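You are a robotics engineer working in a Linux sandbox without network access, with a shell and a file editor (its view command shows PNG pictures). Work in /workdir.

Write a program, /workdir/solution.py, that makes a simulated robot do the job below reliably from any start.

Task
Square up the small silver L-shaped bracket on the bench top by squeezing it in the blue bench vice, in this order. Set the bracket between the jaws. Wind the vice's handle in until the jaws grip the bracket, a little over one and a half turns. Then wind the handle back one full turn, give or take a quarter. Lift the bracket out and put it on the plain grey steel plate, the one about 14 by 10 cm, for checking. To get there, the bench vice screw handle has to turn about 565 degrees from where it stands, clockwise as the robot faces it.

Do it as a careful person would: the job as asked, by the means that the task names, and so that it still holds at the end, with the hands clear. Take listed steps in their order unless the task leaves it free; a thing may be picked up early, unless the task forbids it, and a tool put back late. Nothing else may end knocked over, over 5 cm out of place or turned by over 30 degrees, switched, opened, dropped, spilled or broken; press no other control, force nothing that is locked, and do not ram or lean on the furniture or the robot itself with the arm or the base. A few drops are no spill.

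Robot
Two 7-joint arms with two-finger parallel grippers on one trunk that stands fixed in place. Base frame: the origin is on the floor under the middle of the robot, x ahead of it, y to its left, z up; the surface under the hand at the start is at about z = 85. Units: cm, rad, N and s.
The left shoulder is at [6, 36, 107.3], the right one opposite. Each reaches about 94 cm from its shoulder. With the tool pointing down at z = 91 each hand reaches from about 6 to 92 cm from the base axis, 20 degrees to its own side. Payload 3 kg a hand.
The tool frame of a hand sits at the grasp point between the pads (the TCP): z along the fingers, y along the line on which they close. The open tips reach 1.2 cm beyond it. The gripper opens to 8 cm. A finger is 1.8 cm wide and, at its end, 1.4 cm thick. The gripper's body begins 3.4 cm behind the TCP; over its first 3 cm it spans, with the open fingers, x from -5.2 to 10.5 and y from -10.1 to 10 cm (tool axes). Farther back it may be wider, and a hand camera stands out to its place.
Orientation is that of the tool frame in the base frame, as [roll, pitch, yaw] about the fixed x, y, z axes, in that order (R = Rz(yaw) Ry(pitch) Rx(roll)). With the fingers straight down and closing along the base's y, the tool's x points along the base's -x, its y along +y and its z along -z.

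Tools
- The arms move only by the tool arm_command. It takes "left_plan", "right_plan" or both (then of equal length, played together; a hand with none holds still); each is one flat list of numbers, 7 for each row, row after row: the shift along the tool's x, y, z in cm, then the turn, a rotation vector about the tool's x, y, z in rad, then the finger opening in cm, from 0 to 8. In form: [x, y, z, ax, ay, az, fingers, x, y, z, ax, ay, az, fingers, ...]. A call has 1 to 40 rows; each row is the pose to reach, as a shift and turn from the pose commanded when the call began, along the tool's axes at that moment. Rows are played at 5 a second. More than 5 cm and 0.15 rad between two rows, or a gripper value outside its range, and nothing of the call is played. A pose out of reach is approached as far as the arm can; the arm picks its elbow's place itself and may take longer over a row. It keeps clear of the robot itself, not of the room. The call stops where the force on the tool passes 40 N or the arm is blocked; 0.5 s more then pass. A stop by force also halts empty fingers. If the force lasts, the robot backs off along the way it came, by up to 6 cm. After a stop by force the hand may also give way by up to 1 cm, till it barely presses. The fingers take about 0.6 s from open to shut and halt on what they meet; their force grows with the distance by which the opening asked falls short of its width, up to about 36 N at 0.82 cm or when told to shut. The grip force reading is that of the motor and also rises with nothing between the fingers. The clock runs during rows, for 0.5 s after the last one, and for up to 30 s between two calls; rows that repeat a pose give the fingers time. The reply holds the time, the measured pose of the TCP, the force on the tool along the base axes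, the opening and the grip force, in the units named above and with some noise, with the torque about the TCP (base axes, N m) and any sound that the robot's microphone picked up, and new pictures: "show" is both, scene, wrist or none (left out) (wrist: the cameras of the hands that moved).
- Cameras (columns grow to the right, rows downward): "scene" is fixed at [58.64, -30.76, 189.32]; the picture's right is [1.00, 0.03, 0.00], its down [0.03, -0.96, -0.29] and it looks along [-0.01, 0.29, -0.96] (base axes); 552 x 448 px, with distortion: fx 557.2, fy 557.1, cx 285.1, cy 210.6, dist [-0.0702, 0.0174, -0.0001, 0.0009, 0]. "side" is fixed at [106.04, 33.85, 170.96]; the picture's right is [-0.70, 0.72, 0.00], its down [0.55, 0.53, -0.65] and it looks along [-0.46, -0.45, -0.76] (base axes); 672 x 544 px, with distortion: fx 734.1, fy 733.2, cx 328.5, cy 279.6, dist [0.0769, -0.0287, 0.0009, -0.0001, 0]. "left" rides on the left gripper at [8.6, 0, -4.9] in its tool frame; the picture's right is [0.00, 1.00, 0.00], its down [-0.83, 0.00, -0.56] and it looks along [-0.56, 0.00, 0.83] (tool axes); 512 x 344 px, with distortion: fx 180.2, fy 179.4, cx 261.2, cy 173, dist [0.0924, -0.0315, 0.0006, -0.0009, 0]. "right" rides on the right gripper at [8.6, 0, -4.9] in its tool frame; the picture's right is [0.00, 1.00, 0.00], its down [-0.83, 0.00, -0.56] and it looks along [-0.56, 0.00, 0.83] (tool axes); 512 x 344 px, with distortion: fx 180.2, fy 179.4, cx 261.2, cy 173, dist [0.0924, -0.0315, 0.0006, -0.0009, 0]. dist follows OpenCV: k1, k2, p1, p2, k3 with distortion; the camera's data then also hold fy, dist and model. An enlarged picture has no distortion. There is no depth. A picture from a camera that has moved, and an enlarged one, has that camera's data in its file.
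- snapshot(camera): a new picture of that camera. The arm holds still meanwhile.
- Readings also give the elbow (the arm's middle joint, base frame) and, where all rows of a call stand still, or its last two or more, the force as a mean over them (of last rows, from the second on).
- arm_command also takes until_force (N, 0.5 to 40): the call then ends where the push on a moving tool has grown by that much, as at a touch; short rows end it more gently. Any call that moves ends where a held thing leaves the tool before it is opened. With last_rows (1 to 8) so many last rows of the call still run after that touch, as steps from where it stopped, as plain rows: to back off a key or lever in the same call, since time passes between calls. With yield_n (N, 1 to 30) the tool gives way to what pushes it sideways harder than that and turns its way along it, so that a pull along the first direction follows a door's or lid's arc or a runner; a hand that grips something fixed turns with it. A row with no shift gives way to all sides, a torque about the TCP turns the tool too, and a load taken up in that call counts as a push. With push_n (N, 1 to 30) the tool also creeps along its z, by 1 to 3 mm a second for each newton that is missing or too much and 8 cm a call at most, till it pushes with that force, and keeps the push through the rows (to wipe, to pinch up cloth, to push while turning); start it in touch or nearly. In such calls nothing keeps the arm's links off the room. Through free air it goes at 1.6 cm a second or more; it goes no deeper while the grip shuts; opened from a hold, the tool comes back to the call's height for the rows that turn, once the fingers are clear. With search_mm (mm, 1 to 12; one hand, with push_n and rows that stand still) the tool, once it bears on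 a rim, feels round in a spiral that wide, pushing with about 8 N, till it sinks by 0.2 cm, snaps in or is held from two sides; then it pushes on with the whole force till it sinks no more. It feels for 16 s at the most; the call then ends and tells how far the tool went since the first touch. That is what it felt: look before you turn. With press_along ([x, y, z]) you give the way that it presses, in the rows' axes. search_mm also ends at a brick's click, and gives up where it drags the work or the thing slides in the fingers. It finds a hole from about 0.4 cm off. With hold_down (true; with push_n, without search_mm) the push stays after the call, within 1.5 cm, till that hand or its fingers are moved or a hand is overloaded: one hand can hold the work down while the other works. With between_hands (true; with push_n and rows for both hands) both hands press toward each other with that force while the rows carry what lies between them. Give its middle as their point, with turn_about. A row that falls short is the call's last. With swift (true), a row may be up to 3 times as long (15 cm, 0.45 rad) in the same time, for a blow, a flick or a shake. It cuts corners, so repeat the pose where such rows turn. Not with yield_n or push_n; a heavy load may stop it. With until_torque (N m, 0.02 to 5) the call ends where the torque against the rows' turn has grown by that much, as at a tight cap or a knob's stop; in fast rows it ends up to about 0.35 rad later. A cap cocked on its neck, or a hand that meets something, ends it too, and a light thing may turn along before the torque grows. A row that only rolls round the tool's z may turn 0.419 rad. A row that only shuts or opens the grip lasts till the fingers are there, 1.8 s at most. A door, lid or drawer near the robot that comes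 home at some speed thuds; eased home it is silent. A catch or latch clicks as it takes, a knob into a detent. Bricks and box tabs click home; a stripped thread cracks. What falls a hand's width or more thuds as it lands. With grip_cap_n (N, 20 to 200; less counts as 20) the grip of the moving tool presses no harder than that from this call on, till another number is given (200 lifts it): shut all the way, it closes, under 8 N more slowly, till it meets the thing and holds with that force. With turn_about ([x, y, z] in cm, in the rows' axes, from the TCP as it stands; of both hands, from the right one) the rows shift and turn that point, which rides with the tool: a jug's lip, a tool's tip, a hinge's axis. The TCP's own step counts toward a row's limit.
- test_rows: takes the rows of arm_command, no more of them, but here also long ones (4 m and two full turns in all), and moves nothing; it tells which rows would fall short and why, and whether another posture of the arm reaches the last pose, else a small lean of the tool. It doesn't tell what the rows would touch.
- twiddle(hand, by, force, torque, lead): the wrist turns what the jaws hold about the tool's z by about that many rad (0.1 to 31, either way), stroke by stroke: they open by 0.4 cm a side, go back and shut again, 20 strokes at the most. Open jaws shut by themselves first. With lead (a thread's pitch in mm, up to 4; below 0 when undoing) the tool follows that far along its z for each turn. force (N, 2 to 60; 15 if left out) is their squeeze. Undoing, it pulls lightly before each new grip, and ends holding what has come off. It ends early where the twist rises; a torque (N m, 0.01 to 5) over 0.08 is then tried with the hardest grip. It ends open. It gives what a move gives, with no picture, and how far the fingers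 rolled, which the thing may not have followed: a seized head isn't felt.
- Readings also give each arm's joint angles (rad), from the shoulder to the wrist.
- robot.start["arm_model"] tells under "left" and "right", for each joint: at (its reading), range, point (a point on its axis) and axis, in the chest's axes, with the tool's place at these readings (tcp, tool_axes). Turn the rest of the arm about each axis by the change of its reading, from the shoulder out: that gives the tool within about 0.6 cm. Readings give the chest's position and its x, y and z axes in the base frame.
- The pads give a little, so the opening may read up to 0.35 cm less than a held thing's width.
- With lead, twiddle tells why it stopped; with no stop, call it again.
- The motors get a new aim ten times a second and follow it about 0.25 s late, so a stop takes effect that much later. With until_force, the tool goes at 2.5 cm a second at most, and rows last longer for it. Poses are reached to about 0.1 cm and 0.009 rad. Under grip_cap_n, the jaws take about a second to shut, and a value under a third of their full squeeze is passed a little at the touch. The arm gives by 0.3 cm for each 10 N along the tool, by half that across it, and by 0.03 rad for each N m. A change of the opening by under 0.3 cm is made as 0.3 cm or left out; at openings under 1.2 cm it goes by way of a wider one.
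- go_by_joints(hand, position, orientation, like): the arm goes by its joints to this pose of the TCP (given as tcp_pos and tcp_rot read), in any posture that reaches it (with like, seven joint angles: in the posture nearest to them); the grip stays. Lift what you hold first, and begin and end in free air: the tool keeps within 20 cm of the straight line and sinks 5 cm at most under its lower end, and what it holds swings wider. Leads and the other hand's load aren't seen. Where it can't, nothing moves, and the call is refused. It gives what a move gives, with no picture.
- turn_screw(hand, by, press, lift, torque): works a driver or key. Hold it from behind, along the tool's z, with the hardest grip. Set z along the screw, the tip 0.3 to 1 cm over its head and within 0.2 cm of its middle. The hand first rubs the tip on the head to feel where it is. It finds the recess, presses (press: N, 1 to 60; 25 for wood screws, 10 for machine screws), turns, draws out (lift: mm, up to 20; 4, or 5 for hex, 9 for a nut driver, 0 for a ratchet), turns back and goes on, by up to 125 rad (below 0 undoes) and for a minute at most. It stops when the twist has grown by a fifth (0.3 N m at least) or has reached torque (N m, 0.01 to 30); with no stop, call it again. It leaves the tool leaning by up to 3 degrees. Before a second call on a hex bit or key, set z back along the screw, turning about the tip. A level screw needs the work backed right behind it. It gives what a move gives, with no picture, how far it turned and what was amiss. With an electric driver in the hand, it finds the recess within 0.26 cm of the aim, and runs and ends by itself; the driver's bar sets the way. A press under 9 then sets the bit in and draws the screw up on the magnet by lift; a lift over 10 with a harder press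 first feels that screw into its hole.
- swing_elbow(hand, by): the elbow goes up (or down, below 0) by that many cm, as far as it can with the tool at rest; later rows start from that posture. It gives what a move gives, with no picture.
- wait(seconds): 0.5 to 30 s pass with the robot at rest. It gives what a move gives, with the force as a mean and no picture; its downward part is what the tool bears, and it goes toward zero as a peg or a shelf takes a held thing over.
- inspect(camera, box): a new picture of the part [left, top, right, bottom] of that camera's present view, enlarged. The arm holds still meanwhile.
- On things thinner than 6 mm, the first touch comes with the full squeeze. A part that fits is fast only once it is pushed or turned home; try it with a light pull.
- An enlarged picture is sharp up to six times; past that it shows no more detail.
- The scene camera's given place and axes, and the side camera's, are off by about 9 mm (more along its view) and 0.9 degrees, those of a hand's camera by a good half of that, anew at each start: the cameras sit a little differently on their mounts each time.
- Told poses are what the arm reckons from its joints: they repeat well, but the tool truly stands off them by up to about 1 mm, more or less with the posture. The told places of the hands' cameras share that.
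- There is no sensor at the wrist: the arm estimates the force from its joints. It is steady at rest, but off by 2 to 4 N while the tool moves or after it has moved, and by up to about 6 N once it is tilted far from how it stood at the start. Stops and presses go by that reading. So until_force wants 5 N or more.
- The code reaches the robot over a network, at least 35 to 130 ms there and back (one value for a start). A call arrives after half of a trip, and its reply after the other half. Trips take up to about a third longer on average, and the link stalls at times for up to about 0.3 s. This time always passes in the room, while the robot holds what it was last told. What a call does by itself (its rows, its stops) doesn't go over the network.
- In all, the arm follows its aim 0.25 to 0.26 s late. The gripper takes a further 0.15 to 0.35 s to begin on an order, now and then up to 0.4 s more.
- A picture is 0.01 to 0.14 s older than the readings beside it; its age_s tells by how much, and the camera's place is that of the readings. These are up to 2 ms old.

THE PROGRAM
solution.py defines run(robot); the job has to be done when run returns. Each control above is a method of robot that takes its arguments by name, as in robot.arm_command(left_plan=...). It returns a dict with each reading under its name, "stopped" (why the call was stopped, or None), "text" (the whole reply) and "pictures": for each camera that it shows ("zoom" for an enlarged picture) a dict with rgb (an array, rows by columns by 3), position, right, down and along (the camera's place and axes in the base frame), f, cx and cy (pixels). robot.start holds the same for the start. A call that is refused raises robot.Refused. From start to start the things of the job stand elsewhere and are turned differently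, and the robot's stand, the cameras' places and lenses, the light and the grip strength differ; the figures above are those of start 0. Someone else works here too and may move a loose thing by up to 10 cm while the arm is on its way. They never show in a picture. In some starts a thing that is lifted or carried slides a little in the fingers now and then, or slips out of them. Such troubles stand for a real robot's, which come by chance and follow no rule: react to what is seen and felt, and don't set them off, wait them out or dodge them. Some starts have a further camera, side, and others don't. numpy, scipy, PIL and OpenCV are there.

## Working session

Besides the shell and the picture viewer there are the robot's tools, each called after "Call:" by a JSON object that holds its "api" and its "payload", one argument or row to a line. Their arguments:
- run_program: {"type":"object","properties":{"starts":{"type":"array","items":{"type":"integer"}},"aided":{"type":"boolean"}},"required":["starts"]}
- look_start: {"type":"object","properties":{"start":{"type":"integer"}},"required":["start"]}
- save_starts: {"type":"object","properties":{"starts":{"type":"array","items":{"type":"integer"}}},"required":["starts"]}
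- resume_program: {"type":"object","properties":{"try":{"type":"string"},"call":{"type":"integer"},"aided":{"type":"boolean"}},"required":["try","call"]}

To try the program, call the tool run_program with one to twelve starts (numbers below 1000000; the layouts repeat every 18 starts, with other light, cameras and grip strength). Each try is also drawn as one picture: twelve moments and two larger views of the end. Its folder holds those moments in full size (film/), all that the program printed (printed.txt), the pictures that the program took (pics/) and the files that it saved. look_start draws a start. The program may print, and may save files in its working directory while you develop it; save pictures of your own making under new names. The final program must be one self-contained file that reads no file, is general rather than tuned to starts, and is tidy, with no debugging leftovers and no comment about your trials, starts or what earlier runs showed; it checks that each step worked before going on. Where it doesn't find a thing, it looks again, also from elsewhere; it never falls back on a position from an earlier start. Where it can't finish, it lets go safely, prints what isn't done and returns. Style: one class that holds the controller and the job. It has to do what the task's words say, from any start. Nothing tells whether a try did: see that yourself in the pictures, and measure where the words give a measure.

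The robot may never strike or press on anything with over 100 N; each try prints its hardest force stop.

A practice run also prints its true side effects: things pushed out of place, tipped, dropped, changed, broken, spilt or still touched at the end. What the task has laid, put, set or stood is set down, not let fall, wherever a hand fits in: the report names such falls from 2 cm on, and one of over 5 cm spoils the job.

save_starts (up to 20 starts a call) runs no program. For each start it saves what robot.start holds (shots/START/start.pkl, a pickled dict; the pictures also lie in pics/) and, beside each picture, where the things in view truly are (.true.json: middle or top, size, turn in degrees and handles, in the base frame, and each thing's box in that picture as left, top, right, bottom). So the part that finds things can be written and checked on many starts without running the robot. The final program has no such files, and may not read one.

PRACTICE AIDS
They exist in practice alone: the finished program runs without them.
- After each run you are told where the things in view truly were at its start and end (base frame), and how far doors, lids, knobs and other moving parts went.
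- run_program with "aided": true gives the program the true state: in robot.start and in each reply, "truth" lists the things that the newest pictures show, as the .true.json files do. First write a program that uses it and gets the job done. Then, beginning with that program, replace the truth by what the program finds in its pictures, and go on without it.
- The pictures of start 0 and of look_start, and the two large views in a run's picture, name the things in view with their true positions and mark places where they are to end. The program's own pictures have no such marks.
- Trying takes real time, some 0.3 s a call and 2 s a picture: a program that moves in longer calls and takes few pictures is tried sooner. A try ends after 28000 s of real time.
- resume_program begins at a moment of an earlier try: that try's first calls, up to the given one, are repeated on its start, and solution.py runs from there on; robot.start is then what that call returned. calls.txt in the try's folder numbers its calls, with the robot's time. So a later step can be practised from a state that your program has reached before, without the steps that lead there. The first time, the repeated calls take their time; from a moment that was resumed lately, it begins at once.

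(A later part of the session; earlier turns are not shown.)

```bash
cd /workdir; cat src/f_job.py
```

```text
class BracketJob:
    """The controller of both arms, what it knows of the bench, and the job. A setback raises RuntimeError."""

    KNOB_LEAN, MOST_ROLL = 20, 28

    def __init__(self, robot):
        self.robot, self.state = robot, robot.start
        self.shoulders, self.cameras, self.surveyed = {}, {}, {}
        self.mounts = {hand: np.eye(4) for hand in SIDES}
        self.openings = {hand: 8. for hand in SIDES}
        for hand in SIDES:
            self.shoulders[hand] = np.add(robot.start['chest position'], robot.start['arm_model'][hand]['point'][0])
            view = self.view_of(hand, robot.start['pictures'][hand])
            self.cameras[hand] = Record(frame=np.linalg.inv(self.tool(hand)) @ view.told, lens=view.lens,
                                        size=np.array(view.rgb.shape[1::-1]))
            self.surveyed[hand] = [view]
        self.hand = None
        self.bench = 85.
        self.bare = np.zeros(MAP_SHAPE, bool)
        self.vice = self.plate = self.bracket = self.held = None
        self.vice_shape = vice_solid()
        self.crank, self.wound = 0., 0.
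        self.mistrust = {hand: np.zeros(len(GRASPS)) for hand in SIDES}

    # ------------------------------------------------------------ the job

    def run(self):
        steps = [('find the vice and the plate', self.survey),
                 ('set the bracket between the jaws and wind them shut on it', self.squeeze),
                 ('wind the handle back one turn', self.slacken),
                 ('put the bracket on the plate', lambda: self.bring('plate'))]
        try:
            while steps:
                steps[0][1]()
                steps.pop(0)
        except (RuntimeError, self.robot.Refused) as setback:
            print(f'Gave up: {setback}. Not done: {"; ".join(name for name, _ in steps)}.')
        else:
            print('The bracket was squeezed in the vice and lies on the plate.')
        try:
            self.let_go()
            self.use(None)
        except (RuntimeError, self.robot.Refused) as setback:
            print(f'Not done: draw the hand back ({setback}).')

    def squeeze(self):
        """Seats the bracket and winds in till the jaws grip it; a grip at the wrong turn starts it over."""
        for _ in range(3):
            self.bring('vice')
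            if self.wind(GRIP_ANGLE + 60) and self.wound > GRIP_ANGLE - 35:
                return
            print(f'The jaws did not grip as they should at {self.wound:.0f} degrees; opening them again.')
            self.wind(0)
            self.leave_knob()
        raise RuntimeError('the jaws do not grip the bracket')

    def slacken(self):
        goal = self.wound - 360
        for _ in range(3):
            self.wind(goal)
            self.leave_knob()
            if abs(self.wound - goal) < 30:
                self.park()
                return
        raise RuntimeError('the handle does not go back a turn')

    def bring(self, place):
        """Carries the bracket to 'vice' or 'plate', by way of the bench if need be, till it is seen set down there."""
        set_down = False
        for _ in range(12):
            try:
                self.find_bracket()
                if set_down and self.arrived(place):
                    return
                set_down = False
                self.pick(place)
                self.put(place)
                set_down = True
            except RuntimeError as setback:
                print(f'On the way to the {place}: {setback}; trying again.')
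                self.let_go()
                if 'cannot go' in str(setback):
                    self.park()
        raise RuntimeError(f'the bracket does not get to the {place}')

    def arrived(self, place):
        if self.bracket[2, 2] < np.cos(np.radians(7)):
            return False
        if place == 'vice':
            local = np.linalg.inv(self.vice) @ self.bracket
            off = abs(local[:3, 3] - SEAT)
            return (off < (.75, .8, .5)).all() and abs(local[0, 0]) > np.cos(np.radians(8))
        self.find_plate()
        points = apply(np.linalg.inv(self.plate) @ self.bracket, BRACKET.edges)
        return (abs(points[:, :2]) < PLATE.boxes[0, 1, :2]).all() and abs(points[:, 2].min() - PLATE_TOP) < .5

    # ------------------------------------------------------------ moving

    def tool(self, hand=None):
        hand = hand or self.hand
        return pose(self.state[f'{hand}_tcp_pos'], Rotation.from_euler('xyz', self.state[f'{hand}_tcp_rot']).as_matrix())

    def gap(self):
        return self.state[f'{self.hand}_finger_gap']

    def bearing(self, hand, points):
        way = points - self.shoulders[hand]
        return np.degrees(np.arctan2(way[..., 1], way[..., 0]))

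    def middle_yaw(self, hand, tools):
        """The yaw at which the wrist stands in the middle of its travel."""
        return self.bearing(hand, tools[..., :3, 3]) + 134 * SIDES[hand]

    def spare_reach(self, hand, tools):
        way = tools[..., :3, 3] - WRIST_BEHIND * tools[..., :3, 2] - self.shoulders[hand]
        along = (way * tools[..., :3, 2]).sum(-1)
        return ARM_LENGTH - np.hypot(along, np.sqrt((way * way).sum(-1) - along ** 2) - WRIST_ASIDE)

    def clearance(self, tools, heights, held=None):
        """How high the hand, with the bracket if it holds it, stands over all that is under it."""
        points = apply(tools, HAND_POINTS if held is None else np.r_[HAND_POINTS, apply(held, BRACKET.edges[:80])])
        return (points[..., 2] - height_at(heights, points)).min(1)

    def route(self, start, goal, step):
        """Poses from the start to the goal in steps that a row may take, yawing the way that the wrist can."""
        ends = np.array([start, goal])
        yaws = nearest_turn(yaw_of(ends), self.middle_yaw(self.hand, ends))
        first, last = np.c_[ends[:, :3, 3], lean_of(ends), yaws]
        turn = np.linalg.norm((last - first)[3:6]) + abs(last - first)[6]
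        count = int(max(np.linalg.norm((last - first)[:3]) / step, turn / 7.5)) + 1
        return [nudge(way[:6]) @ spin(Z, way[6]) @ FINGERS_DOWN for way in np.linspace(first, last, count + 1)[1:]]

    def play(self, poses, touch=None):
        """Takes the tool through the poses; with touch (N), tells whether a push of that much ended it."""
        ahead = np.array(poses)
        while len(ahead):
            steps = np.linalg.inv(self.tool()) @ ahead[:40]
            turns = Rotation.from_matrix(steps[:, :3, :3])
            rows = np.c_[steps[:, :3, 3], turns.as_rotvec(), np.full(len(steps), self.openings[self.hand])]
            rows = rows[np.maximum.accumulate(turns.magnitude()) < 2.2]
            ahead = ahead[len(rows):]
            plan = {f'{self.hand}_plan': rows.ravel().tolist()}
            if len(poses) > 4 and 'fall short' in self.robot.test_rows(**plan)['text']:
                raise RuntimeError('the arm cannot go that way')
            self.state = self.robot.arm_command(**plan, **({'until_force': touch} if touch else {}))
            stopped = self.state['stopped']
            if stopped and 'left the tool' in stopped:
                raise RuntimeError('it slipped out of the fingers')
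            if stopped and not touch:
                raise RuntimeError('the arm met something')
            if stopped:
                return True
        if np.greater(apart(self.tool(), poses[-1]), (.8, 4)).any():
            raise RuntimeError('the arm did not get there')
        return False

    def move(self, *goals, step=3.5, touch=None):
        poses = [self.tool()]
        for goal in goals:
            poses += self.route(poses[-1], goal, step) + [goal]
        return self.play(poses[1:] + poses[-1:], touch)

    def fingers(self, opening):
        self.openings[self.hand] = opening
        self.play([self.tool()] * 3)

    def rise(self, height):
        self.move(pose(height * Z) @ self.tool(), step=1.5)

    def travel(self, goal):
        """Goes to the pose, over whatever stands in between."""
        start, heights = self.tool(), self.heights(bracket=self.held is None)
        margin, step = (3., 3.5) if self.held is None else (2., 2.)
        for level in min(start[2, 3], goal[2, 3]) + np.arange(0, 40, .5):
            first, last = (pose(max(level - end[2, 3], 0) * Z) @ end for end in (start, goal))
            if self.clearance(np.array([first] + self.route(first, last, 1)), heights, self.held).min() > margin:
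                break
        self.move(first, last, goal, step=step)

    def use(self, hand):
        """Makes this the working hand, and draws the other one back to its own side."""
        if self.hand not in (hand, None):
            self.park()
        self.hand = hand

    def park(self):
        """Draws the hand back to its own side, with the arm in its posture of the start."""
        rest, start = [54., 37. * SIDES[self.hand], self.bench + 31], self.robot.start
        try:
            self.travel(leaning(rest, 0, yaw_of(self.tool())))
        except RuntimeError:
            self.rise(np.clip(rest[2] - self.tool()[2, 3], 0, 15))
        self.state = self.robot.go_by_joints(hand=self.hand, position=rest, orientation=[np.pi, 0, np.pi],
                                             like=start[f'{self.hand}_joint angles'])

    def let_go(self):
        """Sets down what is still between the fingers, opens them and draws back."""
        if self.hand is None:
            return
        if self.held is not None:
            self.state = self.robot.wait(seconds=1)
            if self.gap() > .4:
                lowest = pose((self.bench + 2 - self.tool()[2, 3]) * Z) @ self.tool()
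                try:
                    self.move(lowest, step=.4, touch=6)
                except RuntimeError as setback:
                    print(f'While setting it down: {setback}.')
            self.bracket, self.held = self.tool() @ self.held, None
            self.bracket[2, 3] = height_at(self.heights(), self.bracket[:3, 3]) + 2
        self.fingers(8.)
        self.rise(np.clip(3.5 - self.clearance(self.tool()[None], self.heights(bracket=True))[0], 0, 10))

    # ------------------------------------------------------------ what stands on the bench

    def fixtures(self):
        known = ((self.vice, self.vice_shape), (self.plate, PLATE))
        return [(frame, shape.boxes) for frame, shape in known if frame is not None]

    def knob(self, further=0.):
        return knob_frame(self.vice, self.crank + self.wound + further)

    def heights(self, clutter=3., bracket=False):
        """The map of heights; bench that was never seen bare counts as clutter of that height."""
        heights = (self.bench + clutter * ~self.bare).astype(np.float32)
        things = self.fixtures()
        if self.vice is not None and clutter:
            things += [(self.vice, SWIVEL_BOXES), (self.knob(), CRANK_BOXES)]
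        if bracket and self.bracket is not None:
            things.append((self.bracket, BRACKET.boxes))
        for frame, boxes in things:
            for box in boxes:
                cells, top = cover(frame, box)
                heights[cells] = np.maximum(heights[cells], top)
        return heights

    def explain(self, frame, boxes, rim):
        """Notes that the bench is hidden there by a known thing, and not by clutter."""
        for box in boxes:
            self.bare |= cover(frame, box, rim)[0]

    def note_bare(self, view):
        cells = np.c_[MAP_CORNER + MAP_CELL * lattice(*map(np.arange, MAP_SHAPE)), np.full(self.bare.size, self.bench)]
        green = cv2.morphologyEx(view.colours['green'].astype(np.uint8), cv2.MORPH_CLOSE, np.ones((3, 3)))
        self.bare |= (sample(green, project(view, cells)) > .99).reshape(MAP_SHAPE)

    # ------------------------------------------------------------ looking

    def view_of(self, hand, picture):
        return make_view(picture, self.tool(hand), self.state[f'{hand}_finger_gap'], self.mounts[hand])

    def snap(self, point=None, width=None):
        """A picture by the working hand: all of its view, or enlarged to so many cm around a point."""
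        if point is None:
            return self.view_of(self.hand, self.robot.snapshot(camera=self.hand)['pictures'][self.hand])
        camera = self.cameras[self.hand]
        aim = Record(eye=self.tool() @ camera.frame @ self.mounts[self.hand], lens=camera.lens)
        half = camera.size / 2 * np.clip(width * pixel_size(aim, point) / camera.size[0], .2, .98)
        middle = np.clip(project(aim, point), half, camera.size - half)
        box = np.r_[middle - half, middle + half].round().astype(int).tolist()
        return self.view_of(self.hand, self.robot.inspect(camera=self.hand, box=box)['pictures']['zoom'])

    def hover(self, point, height, back=0., hand=None):
        """Brings a hand's camera that high over the point and that far back from it, or as near to there as it can."""
        heights, choices = self.heights(bracket=self.held is None), []
        for name in [self.hand] if self.held is not None else [hand] if hand else SIDES:
            bearing = self.bearing(name, point)
            tool = leaning(point + height * Z, 30, bearing + 12 * SIDES[name])
            tool[:3, 3] -= tool[:3, :3] @ self.cameras[name].frame[:3, 3]
            retreats = lattice(np.arange(0, 40, 1.5), [0], np.arange(0, 20, 1.5))
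            tools = pose((retreats + back * X) * (-1, 0, 1) @ spin(Z, bearing)[:3, :3].T) @ tool
            fine = (self.spare_reach(name, tools) > 2) & (self.clearance(tools, heights, self.held) > 3)
            costs = np.where(fine, retreats.sum(1), np.inf) + 6 * (name != self.hand)
            choices.append((costs.min(), name, tools[costs.argmin()]))
        cost, name, tool = min(choices, key=lambda choice: choice[0])
        if np.isinf(cost):
            raise RuntimeError('there is no place to look from')
        self.use(name)
        self.travel(tool)

    def lookouts(self, first=None):
        """Wide pictures from over the first point, and then from over every part of the bench."""
        points = [np.array([x, y, self.bench]) for x, y in ((80, -15), (90, -30), (65, -25), (80, 20), (62, 10), (92, 0))]
        for point in points if first is None else [first * (1, 1, 0) + self.bench * Z] + points:
            self.hover(point, 32)
            view = self.snap()
            self.note_bare(view)
            yield view

    def survey(self):
        """Turns each hand about over the bench, calibrates its camera from those views, and finds vice and plate."""
        self.use('right')
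        for hand, side in SIDES.items():
            self.use(hand)
            for x, y, height, lean, yaw in ((58, 22, 28, 12, 165), (62, 22, 27, 0, 110), (66, 14, 25, 20, 55),
                                            (70, 14, 25, 0, 0), (72, 14, 25, 35, 0)):
                self.move(leaning((x, y * side, self.bench + height), lean, yaw * side))
                self.surveyed[hand].append(self.snap())
        for guess in self.bench + np.array([0, -4, 4, -8, 8]):
< truncated lines 300-334 >
...INTS).reshape(-1, 3)
        seen = np.array([in_sight(view, points, self.fixtures()) for view in views])
        dark = np.array([np.clip((4.7 - sample(view.log.max(2), project(view, points))) / .6, 0, 1) for view in views])
        dark, seen = (values.reshape(len(views), len(angles), -1).sum((0, 2)) for values in (dark * seen, seen))
        return angles[np.argmax((dark + 3) / (seen + 10))]

    def find_plate(self):
        """Finds the plate in a picture from where the hand is, or else looks for it."""
        known, self.plate = self.plate, None
        for view in chain([self.snap()], self.lookouts(None if known is None else known[:3, 3])):
            blockers = self.fixtures() + ([] if self.bracket is None else [(self.bracket_now(), BRACKET.boxes)])
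            score, frame = polish(PLATE, [] if known is None else [known], [view], (.3, .3, 0, 0, 0, 2), blockers, 2)
            if score < .55:
                guesses = search(PLATE, UPRIGHT[:18], [view], view.eye[:3, 3], 30, self.heights(0), blockers, 2, 4)
                score, frame = polish(PLATE, guesses, [view], (.6, .6, 0, 0, 0, 4), blockers, 2)
            if score > .5:
                self.plate = frame
                self.explain(frame, PLATE.boxes, 1.5)
                return
        self.plate = known
        raise RuntimeError('the plate is not to be seen')

    def bracket_now(self):
        return self.bracket if self.held is None else self.tool() @ self.held

    def find_bracket(self):
        """Looks closely where the bracket should be; failing that, looks for it all over the bench."""
        last = None if self.bracket is None else self.bracket[:3, 3]
        if last is not None and self.examine(self.bracket):
            return
        for round_, view in enumerate(self.lookouts(last)):
            stances = UPRIGHT + (TUMBLED[::2] if round_ else [])
            guesses = search(BRACKET, stances, [view], view.eye[:3, 3], 24, self.heights(0), self.fixtures())
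            rated = sorted((polish(BRACKET, [guess], [view], (.3, .3, 0, 0, 0, 4), self.fixtures()) for guess in guesses),
                           key=lambda entry: -entry[0])
            tried = []
            for score, guess in rated:
                if score > .2 and len(tried) < 2 and all(apart(guess, other)[0] > 6 for other in tried):
                    tried.append(guess)
                    if self.examine(guess):
                        return
        raise RuntimeError('the bracket is not to be seen')

    def examine(self, guess):
        """Measures the bracket from close by, near the guess and in any stance; tells whether it is there."""
        point, blockers = guess[:3, 3], self.fixtures()
        self.hover(point, 19, 6)
        views = [self.snap(point, 26)]
        self.hover(point, 18, hand=self.hand)
        views.insert(0, self.snap(point, 26))
        guesses = [guess]
        for stances in ([], UPRIGHT, TUMBLED):
            if stances:
                guesses += search(BRACKET, stances, views, point, 10, self.heights(0), blockers)
            score, frame = polish(BRACKET, guesses, views, (.3, .3, .3, 5, 5, 5), blockers)
            if score > .6:
                break
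            guesses = [frame]
        if score > .45:
            self.bracket = levelled(frame)
            self.explain(self.bracket, BRACKET.boxes, 1.2)
        return score > .45

    # ------------------------------------------------------------ carrying the bracket

    def strain(self, hand, tools, heights):
        """How awkward each tool pose is for the arm; infinite if it is out of reach or the hand has no room."""
        shape, tools = tools.shape[:-2], tools.reshape(-1, 4, 4)
        spare, lean = self.spare_reach(hand, tools), np.linalg.norm(lean_of(tools), axis=1)
        twist = nearest_turn(yaw_of(tools) - self.middle_yaw(hand, tools), 0) * SIDES[hand]
        fine = (spare > .25) & (lean < 62) & (abs(twist + 7) < 153) & (abs(tools[:, 2, 1]) < .65)
        fine[fine] = self.clearance(tools[fine], heights) > .05
        cost = ((lean - 25) / 30) ** 2 + .6 * np.maximum(2.5 - spare, 0) + abs(twist + 120) / 120
        return np.where(fine, cost, np.inf).reshape(shape)

    def places(self, place, heel_up=0):
        """The poses in which the bracket may be set down in the 'vice', on the 'plate' or on the bare 'bench'."""
        if place == 'vice':
            poses = self.vice @ pose(SEAT) @ np.array(UPRIGHT[::18])
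        elif place == 'plate':
            poses = self.plate @ pose((PLATE_TOP + 2) * Z) @ np.array(UPRIGHT[::3])
        else:
            free = (self.heights() < self.bench + .1).astype(np.uint8)
            room = cv2.distanceTransform(free, cv2.DIST_L2, 5) * MAP_CELL
            spots = lattice(np.arange(55, 88, 3.), np.arange(-36, 37, 3.), [self.bench + 2])
            poses = (pose(spots[height_at(room, spots) > 7])[:, None] @ np.array(UPRIGHT[::3])).reshape(-1, 4, 4)
        poses = poses @ pose((2, 0, -2)) @ spin(Y, heel_up) @ pose((-2, 0, 2))
        return np.r_[poses, poses @ SWAP_LEGS]

    def destinations(self, place, heights):
        """Sets of poses to carry the bracket to, with how awkward it is to take it on from each: its place, then the
        bench, and last the bench with the heel raised, from where it rocks upright."""
        yield self.places(place), np.zeros(1)
        poses = self.places('bench')
        onward = np.full(len(poses), 20.)
        for hand in SIDES:
            last = self.strain(hand, self.places(place)[:, None] @ GRASPS, heights).min(0) + GRASP_COSTS
            usable = np.isfinite(last)
            costs = self.strain(hand, poses[:, None] @ GRASPS[usable], heights) + last[usable]
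            onward = np.minimum(onward, costs.min(1, initial=np.inf))
        onward += np.linalg.norm(poses[:, :3, 3] - self.bracket_now()[:3, 3], axis=1) / 25
        for heel_up in (0, 30, 45, 53):
            yield self.places('bench', heel_up), onward

    def choose(self, place, options, patience=9):
        """Of the (hand, grasps, costs) given, the best hand, grasp and pose to set the bracket down in, and whether
        that is its place."""
        heights = self.heights()
        for rank, (poses, onward) in enumerate(self.destinations(place, heights)):
            choices = []
            for hand, grasps, costs in options:
                usable = np.flatnonzero(np.isfinite(costs))
                total = self.strain(hand, poses[:, None] @ grasps[usable], heights) + costs[usable] + onward[:, None]
                if np.isfinite(total).any():
                    row, column = np.unravel_index(total.argmin(), total.shape)
                    choices.append((total.min(), hand, usable[column], poses[row]))
            if choices and (rank or min(choice[0] for choice in choices) < patience):
                return *min(choices, key=lambda choice: choice[0])[1:], rank == 0
        raise RuntimeError('no hand can carry the bracket from where it is')

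    def approaches(self, hand):
        """For each grasp, its cost and the skew to come at it with: a leg taken askew turns as the fingers close."""
        tools = np.tile(self.bracket @ GRASPS, (len(SKEWS), 1, 1, 1))
        tools[..., :3, :3] = [spin(Z, skew)[:3, :3] @ tools[0, :, :3, :3] for skew in SKEWS]
        may_turn = (GRASP_WIDTHS < 2) & (abs(tools[0, :, 2, 1]) < .1)
        costs = self.strain(hand, tools, self.heights()) + GRASP_COSTS + self.mistrust[hand]
        costs[SKEWS != 0] += np.where(may_turn, 2 + abs(SKEWS[SKEWS != 0, None]) / 30, np.inf)
        fine = np.isfinite(costs)
        points = apply(np.linalg.inv(tools[fine]) @ self.bracket, BRACKET.edges)
        costs[fine] += np.where(inside(OPEN_HAND, points).any(1), np.inf, 0)
        return costs.min(0), SKEWS[costs.argmin(0)]

    def sight_bracket(self, expected, freedom):
        """The bracket's pose in a picture from where the hand is; it has to be near the pose expected."""
        view = self.snap(expected[:3, 3], 17)
        score, frame = polish(BRACKET, [expected], [view], freedom, self.fixtures())
        if score < .35:
            raise RuntimeError('the bracket is not where it was')
        return frame, score, view

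    def pick(self, place):
        ways = {hand: self.approaches(hand) for hand in SIDES}
        hand, index, _, _ = self.choose(place, [(hand, GRASPS, costs) for hand, (costs, _) in ways.items()], 7)
        grasp, skew = GRASPS[index], ways[hand][1][index]
        approach = grasp @ spin((self.bracket @ grasp)[2, :3], skew)
        alike = (GRASPS[:, :3, :3] * grasp[:3, :3]).sum((1, 2)) > 2.97
        across = (self.bracket @ approach)[:3, 1]
        above = pose(4.5 * unit(Z - across * across[2]))
        self.use(hand)
        self.mistrust[hand][alike] += 1
        self.travel(above @ self.bracket @ approach)
        self.bracket = self.sight_bracket(self.bracket, (.3, .3, .2, 0, 0, 2))[0]
        if self.move(above @ self.bracket @ approach, self.bracket @ approach, step=.6, touch=8):
            self.rise(3)
            raise RuntimeError('the fingers touched something')
        self.sight_bracket(self.bracket, (.2, .2, .1, 0, 0, 1))
        self.held = np.linalg.inv(grasp)
        self.fingers(0.)
        if abs(self.gap() - GRASP_WIDTHS[index]) > .4:
            raise RuntimeError('the fingers did not close on the bracket')
        slack = .8 if skew else .15
        self.held = np.linalg.inv(self.tool()) @ self.sight_bracket(self.bracket_now(), (slack, slack, .1, 0, 0, 2))[0]
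        self.mistrust[hand][alike] -= 1

    def check_hold(self):
        """Looks at how the bracket sits in the fingers, and returns that picture."""
        expected = self.bracket_now()
        frame, score, view = self.sight_bracket(expected, (.5, .5, .5, 7, 7, 7))
        if score > polish(BRACKET, [expected], [view], (.03, .03, .03, .3, .3, .3), self.fixtures())[0] + .05:
            self.held = np.linalg.inv(self.tool()) @ frame
        self.bracket = self.bracket_now()
        return view

    def put(self, place):
        """Carries the held bracket over its place, lines it up there by eye, and lowers it till it rests."""
        def aim():
            grasp = np.linalg.inv(self.held)
            _, _, goal, direct = self.choose(place, [(self.hand, grasp[None], np.zeros(1))])
            return goal @ grasp, direct
        over = pose(2.4 * Z)
        goal, direct = aim()
        asides = [0, -.25, .25, -.45, .45]
        for _ in range(8):
            self.travel(over @ goal)
            view = self.check_hold()
            if direct and place == 'vice':
                self.measure_vice([view])
            elif direct:
                self.find_plate()
            goal, direct = aim()
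            if np.greater(apart(over @ goal, self.tool()), (1, 4)).any():
                continue
            goal = pose(asides[0] * self.vice[:3, 0]) @ goal
            asides = np.roll(asides, -1)
            self.move(over @ goal, step=.5)
            for _ in range(2):
                self.move(pose(-.6 * Z) @ goal, step=.25, touch=6)
                if self.tool()[2, 3] < goal[2, 3] + .45:
                    self.bracket, self.held = goal @ self.held, None
                    self.fingers(8.)
                    self.rise(5)
                    return
            self.move(over @ goal, step=.5)
        raise RuntimeError('the bracket does not settle in its place')

    # ------------------------------------------------------------ the handle

    def crank_hand(self):
        return 'left' if apply(self.vice, SCREW_AXIS)[1] > 0 else 'right'

    def knob_grip(self, roll, further=0.):
        """The tool's pose on the knob, rolled about it from above, with the camera away from the vice."""
        place = pose(self.knob(further)[:3, 3], self.vice[:3, :3])
        return place @ spin(X, roll) @ spin(Y, -self.KNOB_LEAN) @ spin(Z, 180) @ FINGERS_DOWN

    def over_crank(self, knob=None):
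        """The tool's pose clear over the crank's whole round: over its middle, or over the knob's frame."""
        tool, hub = self.knob_grip(0), apply(self.vice, SCREW_AXIS)
        tool[:3, 3] = hub if knob is None else knob[:3, 3]
        tool[2, 3] = hub[2] + CRANK_RADIUS + 6
        return tool

    def take_knob(self, roll):
        """Grips the knob, or grips it anew, with the hand rolled by that much."""
        for _ in range(3):
            if self.hand and apart(self.tool(), self.knob())[0] < 1:
                self.fingers(4.6)
            else:
                self.use(self.crank_hand())
                self.measure_vice(self.surveyed[self.hand])
                self.travel(self.over_crank())
                self.sight_knob()
                self.move(self.over_crank(self.knob()), pose(4 * Z) @ self.knob_grip(0))
                if self.move(self.knob_grip(0), step=.6, touch=10):
                    self.leave_knob()
                    continue
            if not self.move(self.knob_grip(roll), touch=15):
                self.fingers(0.)
                if abs(self.gap() - KNOB_WIDTH) < .45:
                    return
            self.leave_knob()
        raise RuntimeError('the fingers do not get hold of the handle')

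    def leave_knob(self):
        self.fingers(8.)
        self.move(self.knob_grip(0), self.over_crank(self.knob()), self.over_crank(), step=1.5)
        self.sight_knob()

    def sight_knob(self):
        error = self.measure_crank([self.snap(apply(self.vice, SCREW_AXIS + 3 * X), 28)], 90)
        if self.wound == 0:
            self.crank += error
        elif abs(error) > 8:
            self.wound += error

    def wind(self, goal):
        """Turns the handle, stroke by stroke, till it is wound in by the goal; tells whether it went tight before.

        The hand rolls with the knob. Near the grip the strokes are short and slow, so as to feel it.
        """
        sense, stopped_at = np.sign(goal - self.wound), []
        while sense * (goal - self.wound) > 3:
            closing = sense > 0 and self.wound > GRIP_ANGLE - 50
            sweep = min(25 if closing else 40, abs(goal - self.wound))
            roll = SIDES[self.crank_hand()] * (self.MOST_ROLL - sweep / 2) - sense * sweep / 2
            self.take_knob(roll)
            angles = sense * np.linspace(0, sweep, int(sweep / (1.4 if closing else 5)) + 2)[1:]
            stopped = self.play([self.knob_grip(roll + angle, angle) for angle in angles], 14 if closing else 22)
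            _, y, z = apply(np.linalg.inv(self.vice), self.tool()[:3, 3]) - SCREW_AXIS
            self.wound = nearest_turn(np.degrees(np.arctan2(-y, z)) - self.crank, self.wound)
            self.vice_shape = vice_solid(min(self.wound, GRIP_ANGLE))
            stopped_at = stopped_at + [self.wound] if stopped else []
            tries = 2 if closing else 4
            if len(stopped_at) >= tries and abs(self.wound - stopped_at[-tries]) < 5:
                return True
        return False


def run(robot):
    BracketJob(robot).run()
```

```bash
cd /workdir; sed -n 295,337p src/f_job.py; cat src/c_vis.py src/d_search.py src/e_arm.py
```

```text
            for x, y, height, lean, yaw in ((58, 22, 28, 12, 165), (62, 22, 27, 0, 110), (66, 14, 25, 20, 55),
                                            (70, 14, 25, 0, 0), (72, 14, 25, 35, 0)):
                self.move(leaning((x, y * side, self.bench + height), lean, yaw * side))
                self.surveyed[hand].append(self.snap())
        for guess in self.bench + np.array([0, -4, 4, -8, 8]):
            mounts, level, agreed = calibrate(list(self.surveyed.values()), guess)
            if min(agreed) > 150:
                break
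        else:
            raise RuntimeError('the cameras cannot be calibrated')
        self.mounts, self.bench = dict(zip(SIDES, mounts)), level
        for views in self.surveyed.values():
            for view in views:
                self.note_bare(view)
        self.find_vice()
        self.find_plate()

    def find_vice(self):
        surveyed = sum(self.surveyed.values(), [])
        others = [views[k] for views in self.surveyed.values() for k in (-1, -3)]
        for view in chain(others[::2], self.lookouts()):
            views = [view] + [other for other in others if other is not view]
            guesses = search(self.vice_shape, UPRIGHT, views, view.eye[:3, 3], 30, self.heights(0), size=4, count=4)
            score, frame = polish(self.vice_shape, guesses, views, (1, 1, 0, 0, 0, 4), size=3)
            if score > .36:
                self.vice = frame
                self.measure_vice(surveyed)
                self.explain(self.vice, self.vice_shape.boxes, 1.5)
                self.crank = self.measure_crank(surveyed, 180)
                return
        raise RuntimeError('the vice is not to be seen')

    def measure_vice(self, views):
        blockers = [] if self.bracket is None else [(self.bracket, BRACKET.boxes)]
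        self.vice = fit(self.vice_shape, self.vice, views, (.5, .5, .3, 0, 0, 1), (.4, .25, .2), blockers)

    def measure_crank(self, views, span):
        """How far, within the span, the pictures show the crank from where it is believed to stand."""
        angles = np.arange(-span, span, 2.)
        points = apply(np.array([self.knob(angle) for angle in angles]), CRANK_POINTS).reshape(-1, 3)
        seen = np.array([in_sight(view, points, self.fixtures()) for view in views])
        dark = np.array([np.clip((4.7 - sample(view.log.max(2), project(view, points))) / .6, 0, 1) for view in views])
        dark, seen = (values.reshape(len(views), len(angles), -1).sum((0, 2)) for values in (dark * seen, seen))

# ---------------------------------------------------------------- pictures

def make_view(picture, tool, gap, mount):
    """A picture without distortion, with its camera's pose corrected by the mount's error."""
    lens = np.array([[picture['f'], 0, picture['cx']], [0, picture.get('fy', picture['f']), picture['cy']], [0, 0, 1]])
    rgb = np.ascontiguousarray(picture['rgb'], np.uint8)
    rgb, valid = (cv2.undistort(image, lens, np.array(picture.get('dist', [0] * 5), float))
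                  for image in (rgb, np.ones(rgb.shape[:2], np.float32)))
    axes = np.stack([picture[name] for name in ('right', 'down', 'along')], 1)
    told = pose(picture['position'], Rotation.from_matrix(axes).as_matrix())
    smooth = cv2.GaussianBlur(rgb.astype(np.float32), (0, 0), .8) + 10
    red, green, blue = smooth.transpose(2, 0, 1)
    colours = dict(green=(green > 1.22 * red) & (green > 1.03 * blue),
                   blue=(blue > 1.3 * red) & (blue > 1.12 * green),
                   grey=(smooth.max(2) < 1.25 * smooth.min(2)) & (green > 45))
    return Record(rgb=rgb, log=np.log(smooth), colours=colours, lens=lens, told=told, eye=told @ mount,
                  valid=cv2.erode(valid, np.ones((9, 9)), borderValue=0), hand=(tool, hand_boxes(gap)), maps={})


def project(view, points):
    local = (points - view.eye[:3, 3]) @ view.eye[:3, :3]
    return local[..., :2] / np.maximum(local[..., 2:], .1) * view.lens[[0, 1], [0, 1]] + view.lens[:2, 2]


def onto_level(view, pixels, height):
    """Where the rays through the pixels meet a level plane."""
    rays = np.c_[pixels, np.ones(len(pixels))] @ np.linalg.inv(view.lens).T @ view.eye[:3, :3].T
    return view.eye[:3, 3] + rays * (height - view.eye[2, 3]) / np.minimum(rays[:, 2:], -1e-3)


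def sample(image, pixels):
    count = pixels.size // 2
    table = np.resize(pixels.astype(np.float32), (count // 256 + 1, 256, 2))
    values = cv2.remap(image.astype(np.float32, copy=False), table, None, cv2.INTER_LINEAR)
    return values.reshape(-1, *image.shape[2:])[:count].reshape(pixels.shape[:-1] + image.shape[2:])


def pixel_size(view, points):
    """Pixels per cm at the points."""
    return view.lens[0, 0] / np.maximum((points - view.eye[:3, 3]) @ view.eye[:3, 2], 1)


def in_sight(view, points, blockers=()):
    """Which points lie in the picture, hidden neither by the hand nor by the (frame, boxes) given."""
    seen = sample(view.valid, project(view, points)) > .99
    for frame, boxes in [view.hand, *blockers]:
        back = np.linalg.inv(frame)
        seen &= ~screened(boxes, apply(back, points), apply(back, view.eye[:3, 3]))
    return seen


def edge_normals(view, points, tangents):
    way = unit(project(view, points + .05 * tangents) - project(view, points))
    return np.c_[-way[:, 1], way[:, 0]]


def match_edges(view, shape, frame, reach, blockers):
    """For each edge point in sight, the picture's edge within reach across it, and how clear that is."""
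    points = apply(frame, shape.edges)
    index = np.flatnonzero(in_sight(view, points, [(frame, shape.boxes), *blockers]))
    if not len(index):
        return None
    points = points[index]
    normals = edge_normals(view, points, shape.tangents[index] @ frame[:3, :3].T)
    pixels, scale = project(view, points), pixel_size(view, points)
    steps = np.linspace(-1, 1, 25)
    width = np.maximum(reach * scale, 2.)
    line = pixels[:, None] + normals[:, None] * (width[:, None] * steps)[..., None]
    along = (normals[:, ::-1] * [1, -1] * .1 * scale[:, None])[:, None]
    across = (normals * np.maximum(.05 * scale, .8)[:, None])[:, None]
    rise = sum(sample(view.log, line + k * along + across) - sample(view.log, line + k * along - across)
               for k in (-1, 0, 1)) / 3
    rise = np.linalg.norm(rise, axis=2)
    peak = (rise[:, 1:-1] >= rise[:, :-2]) & (rise[:, 1:-1] >= rise[:, 2:])
    best = 1 + (peak * rise[:, 1:-1] / (rise[:, 1:-1] + .4) * np.exp(-steps[1:-1] ** 2)).argmax(1)
    rows = np.arange(len(index))
    before, top, after = rise[rows, best - 1], rise[rows, best], rise[rows, best + 1]
    offset = width * (steps[best] + np.clip((after - before) / (4 * top - 2 * after - 2 * before + 1e-6), -.5, .5) / 12)
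    return Record(view=view, points=shape.edges[index], normals=normals, scale=scale,
                  target=(pixels * normals).sum(1) + offset, weight=peak.any(1) * top ** 2 / (top ** 2 + .15 ** 2))


def misfit(match, frame):
    pixels = project(match.view, apply(frame, match.points))
    return ((pixels * match.normals).sum(1) - match.target) / match.scale


def fit(shape, frame, views, freedom, reaches=(.6, .4, .25, .15), blockers=()):
    """Draws the solid's edges onto the pictures' edges; freedom is how far each of its six ways may give."""
    change, freedom = np.zeros(6), np.array(freedom)
    for reach in reaches:
        matches = [match_edges(view, shape, frame @ nudge(change * freedom), reach, blockers) for view in views]
        matches = [match for match in matches if match]

        def residuals(trial):
            moved = frame @ nudge(trial * freedom)
            errors = [(misfit(match, moved) * 4 / reach, match.weight) for match in matches]
            return np.concatenate([np.sign(e) * np.sqrt(w * np.log1p(e * e)) * reach for e, w in errors] + [trial])
        change = least_squares(residuals, change, max_nfev=8, ftol=1e-3).x
    return frame @ nudge(change * freedom)


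def bench_texture(view, grid, height, scale):
    """The bench top's mottling as seen from straight above, and where the picture shows bare bench."""
    pixels = project(view, np.dstack([grid, np.full(grid.shape[:2], height)]))
    bare = cv2.erode(view.colours['green'].astype(np.uint8), np.ones((5, 5)), borderValue=0)
    bare = (sample(bare, pixels) > .99).astype(np.float32)
    shade = sample(view.log, pixels).mean(2) * bare
    fine, coarse = (cv2.GaussianBlur(shade, (0, 0), size * scale) / (cv2.GaussianBlur(bare, (0, 0), size * scale) + 1e-3)
                    for size in (.22, 1.))
    return np.clip(fine - coarse, -.06, .06) * bare, bare


def match_patches(first, second, half, reach):
    """Pairs of grid cells at which two bench textures show the same patch."""
    pairs, edge = [], half + reach
    for u, v in lattice(*(np.arange(edge, size - edge - 1, half) for size in first[0].shape)):
        patch = np.s_[u - half:u + half + 1, v - half:v + half + 1]
        if min(first[1][patch].mean(), second[1][patch].mean()) < .85:
            continue
        likeness = cv2.matchTemplate(second[0][u - edge:u + edge + 1, v - edge:v + edge + 1], first[0][patch],
                                     cv2.TM_CCOEFF_NORMED)
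        a, b = np.unravel_index(likeness.argmax(), likeness.shape)
        if likeness[a, b] > .4 and 0 < min(a, b) and max(a, b) < 2 * reach:
            before, after = likeness[[a - 1, a], [b, b - 1]], likeness[[a + 1, a], [b, b + 1]]
            fraction = (after - before) / (4 * likeness[a, b] - 2 * after - 2 * before + 1e-9)
            pairs.append([(u, v), np.array([u + a - reach, v + b - reach]) + fraction])
    return np.array(pairs).reshape(-1, 2, 2)


def calibrate(groups, height, scale=5):
    """Finds each hand camera's mount error and the bench's height, so that all views of the bench agree.

    Returns the mounts, the height and, for each camera, the count of patches that agree.
    """
    corner = np.array([40., -55.])
    cells = [np.arange(size * scale) / scale for size in (70, 110)]
    grid = corner + lattice(*cells).reshape(len(cells[0]), -1, 2)
    views = [(k, view) for k, group in enumerate(groups) for view in group]
    spread = np.array([.6] * 6 * len(groups) + [3.])

    def adopt(trial):
        mounts = [nudge(change) for change in (trial * spread)[:-1].reshape(-1, 6)]
        for k, view in views:
            view.eye = view.told @ mounts[k]
        return mounts, height + trial[-1] * spread[-1]

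    def errors(trial):
        level = adopt(trial)[1]
        return [(onto_level(a, at_a, level) - onto_level(b, at_b, level))[:, :2] for _, a, at_a, b, at_b in links]

    state = np.zeros(len(spread))
    for reach, noise in ((3.5, .3), (1., .1), (.6, .05)):
        level = adopt(state)[1]
        textures = [bench_texture(view, grid, level, scale) for _, view in views]
        links = []
        for i, (k, a) in enumerate(views):
            for j, (m, b) in enumerate(views[:i]):
                pairs = match_patches(textures[i], textures[j], int(3.5 * scale), int(reach * scale))
                spots = np.dstack([corner + pairs / scale, np.full(pairs.shape[:2], level)])
                links.append(({k, m}, a, project(a, spots[:, 0]), b, project(b, spots[:, 1])))
        state = least_squares(lambda trial: np.r_[np.concatenate(errors(trial)).ravel() / noise, trial / 2],
                              state, loss='cauchy').x
    agreed = [(np.linalg.norm(error, axis=1) < .15).sum() for error in errors(state)]
    return (*adopt(state), [sum(n for n, link in zip(agreed, links) if k in link[0]) for k in range(len(groups))])


def edge_maps(view, scale, slack):
    """How much each pixel looks like an edge, for eight directions (widened by slack) and for any direction."""
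    key = round(np.log(scale) * 3), slack
    if key not in view.maps:
        blur = max(.07 * scale, .4)
        image = cv2.GaussianBlur(view.log, (0, 0), blur)
        du, dv = (cv2.Sobel(image, cv2.CV_32F, *order) * (np.hypot(blur, 1.2) / 3.2) for order in ((1, 0), (0, 1)))
        uu, uv, vv = (du * du).sum(2), (du * dv).sum(2), (dv * dv).sum(2)
        disc = cv2.getStructuringElement(cv2.MORPH_ELLIPSE, (2 * round(slack * scale) + 1,) * 2)
        layers = []
        for angle in np.arange(8) * np.pi / 4:
            power = np.maximum((uu - vv) * np.float32(np.cos(angle)) + 2 * uv * np.float32(np.sin(angle)), 0)
            layers.append(cv2.GaussianBlur(cv2.dilate(power / (power + .15), disc), (0, 0), slack * scale / 2 + .3))
        view.maps[key] = np.stack(layers + [(uu + vv) / (uu + vv + .1)])
    return view.maps[key]


def lookup(layers, layer, pixels):
    columns, rows = (np.clip(pixels[..., k] + .5, 0, layers.shape[2 - k] - 1).astype(int) for k in (0, 1))
    return layers[layer, rows, columns]


def likeness(shape, frames, views, slack, blockers=(), thin=1):
    """How well the pictures bear out the solid at each of some poses near the first, from 0 to 1.

    Its edges and hole rims are to lie on edges, its faces to be free of edges, and its upper faces to have its colour.
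    """
    frame = frames[0]
    chosen = shape.rim | (np.arange(len(shape.rim)) % thin == 0)
    edges, tangents, rim = shape.edges[chosen], shape.tangents[chosen] @ frame[:3, :3].T, shape.rim[chosen]
    faces, upper = shape.faces[::thin], shape.normals[::thin] @ frame[2, :3] > .6
    sums, counts = np.tile([[0.], [.3], [.7], [.5]], len(frames)), np.ones((4, 1))
    for view in views:
        scale = pixel_size(view, frame[:3, 3])
        maps = edge_maps(view, scale, slack)
        seen = in_sight(view, apply(frame, np.r_[edges, faces]), [(frame, shape.boxes), *blockers])
        on_edge, on_face = seen[:len(edges)], seen[len(edges):]
        normals = edge_normals(view, apply(frame, edges[on_edge]), tangents[on_edge])
        direction = np.round(np.arctan2(normals[:, 1], normals[:, 0]) / (np.pi / 8)).astype(int) % 8
        at_edges, at_faces = (project(view, apply(frames, points)) for points in (edges[on_edge], faces[on_face]))
        clear = np.linalg.norm(at_faces[0, :, None] - at_edges[0], axis=2).min(1, initial=99) > .35 * scale + 1
        edged = lookup(maps, direction, at_edges)
        found = (edged[:, ~rim[on_edge]], edged[:, rim[on_edge]], 1 - lookup(maps, 8, at_faces[:, clear]),
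                 lookup(view.colours[shape.colour][None], 0, at_faces[:, upper[on_face]]))
        sums += [values.sum(1) for values in found]
        counts += [[values.shape[1]] for values in found]
    edged, holed, plain, coloured = sums / counts
    return edged * plain * (.3 + .7 * coloured) * (.3 + .7 * holed if rim.any() else 1)


def polish(shape, guesses, views, freedom, blockers=(), size=1):
    """The likeness and the pose of the likeliest pose near any of the guesses.

    freedom is how far each of the pose's six ways may give; size makes the work coarser, for larger things.
    """
    dice, best = np.random.default_rng(0), (0., None)
    for frame in guesses:
        for width, slack in ((1, .3), (.7, .2), (.5, .2), (.35, .1), (.2, .1), (.1, .1)):
            changes = dice.normal(size=(200, 6)) * freedom * width * (np.arange(200) > 0)[:, None]
            scores = likeness(shape, frame @ nudge(changes), views, slack * size, blockers, 2 * size)
            frame = frame @ nudge(changes[scores.argsort()[-4:]].mean(0))
        frame = fit(shape, frame, views, freedom, np.array([.25, .15, .12]) * size, blockers)
        score = likeness(shape, frame[None], views, .1 * size, blockers)[0]
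        if score >= best[0]:
            best = score, frame
    return best


def search(shape, stances, views, centre, radius, heights, blockers=(), size=1, count=8):
    """The likeliest distinct poses of the solid, resting in one of the stances on the heights around the centre."""
    steps = ticks(-radius, radius, .3 * size)
    spots = lattice(steps, steps, [0]) + centre * [1, 1, 0]
    spots[:, 2] = height_at(heights, spots)
    spots = spots[in_sight(views[0], spots + 2 * size * Z)]
    coloured = cv2.dilate(views[0].colours[shape.colour].astype(np.uint8), np.ones((7, 7)))[None]
    low, high = shape.boxes[:, 0].min(0), shape.boxes[:, 1].max(0)
    found = []
    for stance in stances:
        points = apply(stance, shape.faces)
        upper = points[shape.normals @ stance[2, :3] > .6][:8] - points[:, 2].min() * Z
        near = np.ones(len(spots), bool)
        for group in (upper[:2], upper[2:]):
            pixels = project(views[0], spots[near, None] + group)
            near[near] = lookup(coloured, 0, pixels).mean(1) >= .5
        feet = apply(stance, np.clip(shape.faces[:120], low + .35, high - .35))
        places = spots[near]
        places[:, 2] = (height_at(heights, places[:, None] + feet) - feet[:, 2]).max(1)
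        places[:, 2] += feet[:, 2].min() - apply(stance, shape.edges)[:, 2].min()
        tiles = np.floor(places / (5 * size)) @ [1, 1e3, 1e6]
        for tile in np.unique(tiles):
            group = places[tiles == tile]
            frames = pose(group[np.linalg.norm(group - group.mean(0), axis=1).argsort()]) @ stance
            scores = likeness(shape, frames, views, .3 * size, blockers, 3 * size)
            found.append((scores.max(), frames[scores.argmax()]))
    best = []
    for _, frame in sorted(found, key=lambda entry: -entry[0]):
        if len(best) < count and not any(np.less(apart(frame, other), (size, 15)).all() for other in best):
            best.append(frame)
    return best


# ---------------------------------------------------------------- the arms

SIDES = {'left': 1, 'right': -1}
FINGERS_DOWN = spin(X, 180)
ARM_LENGTH, WRIST_BEHIND, WRIST_ASIDE = 71.9, 20.7, 8.8


def leaning(position, lean, yaw):
    """A tool pose with the camera on the side of the yaw, and the fingers leaning from straight down to that side."""
    return pose(position) @ spin(Z, yaw) @ spin(Y, -lean) @ FINGERS_DOWN


def lean_of(tools):
    """The rotation vectors that tip straight down onto the tools' z."""
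    fingers = tools[..., :3, 2]
    return unit(np.cross(-Z, fingers)) * np.degrees(np.arccos(np.clip(-fingers[..., 2:], -1, 1)))


def yaw_of(tools):
    return np.degrees(np.arctan2(tools[..., 1, 0] + tools[..., 0, 1], tools[..., 0, 0] - tools[..., 1, 1]))


def nearest_turn(angle, to):
    return to + (angle - to + 180) % 360 - 180
```

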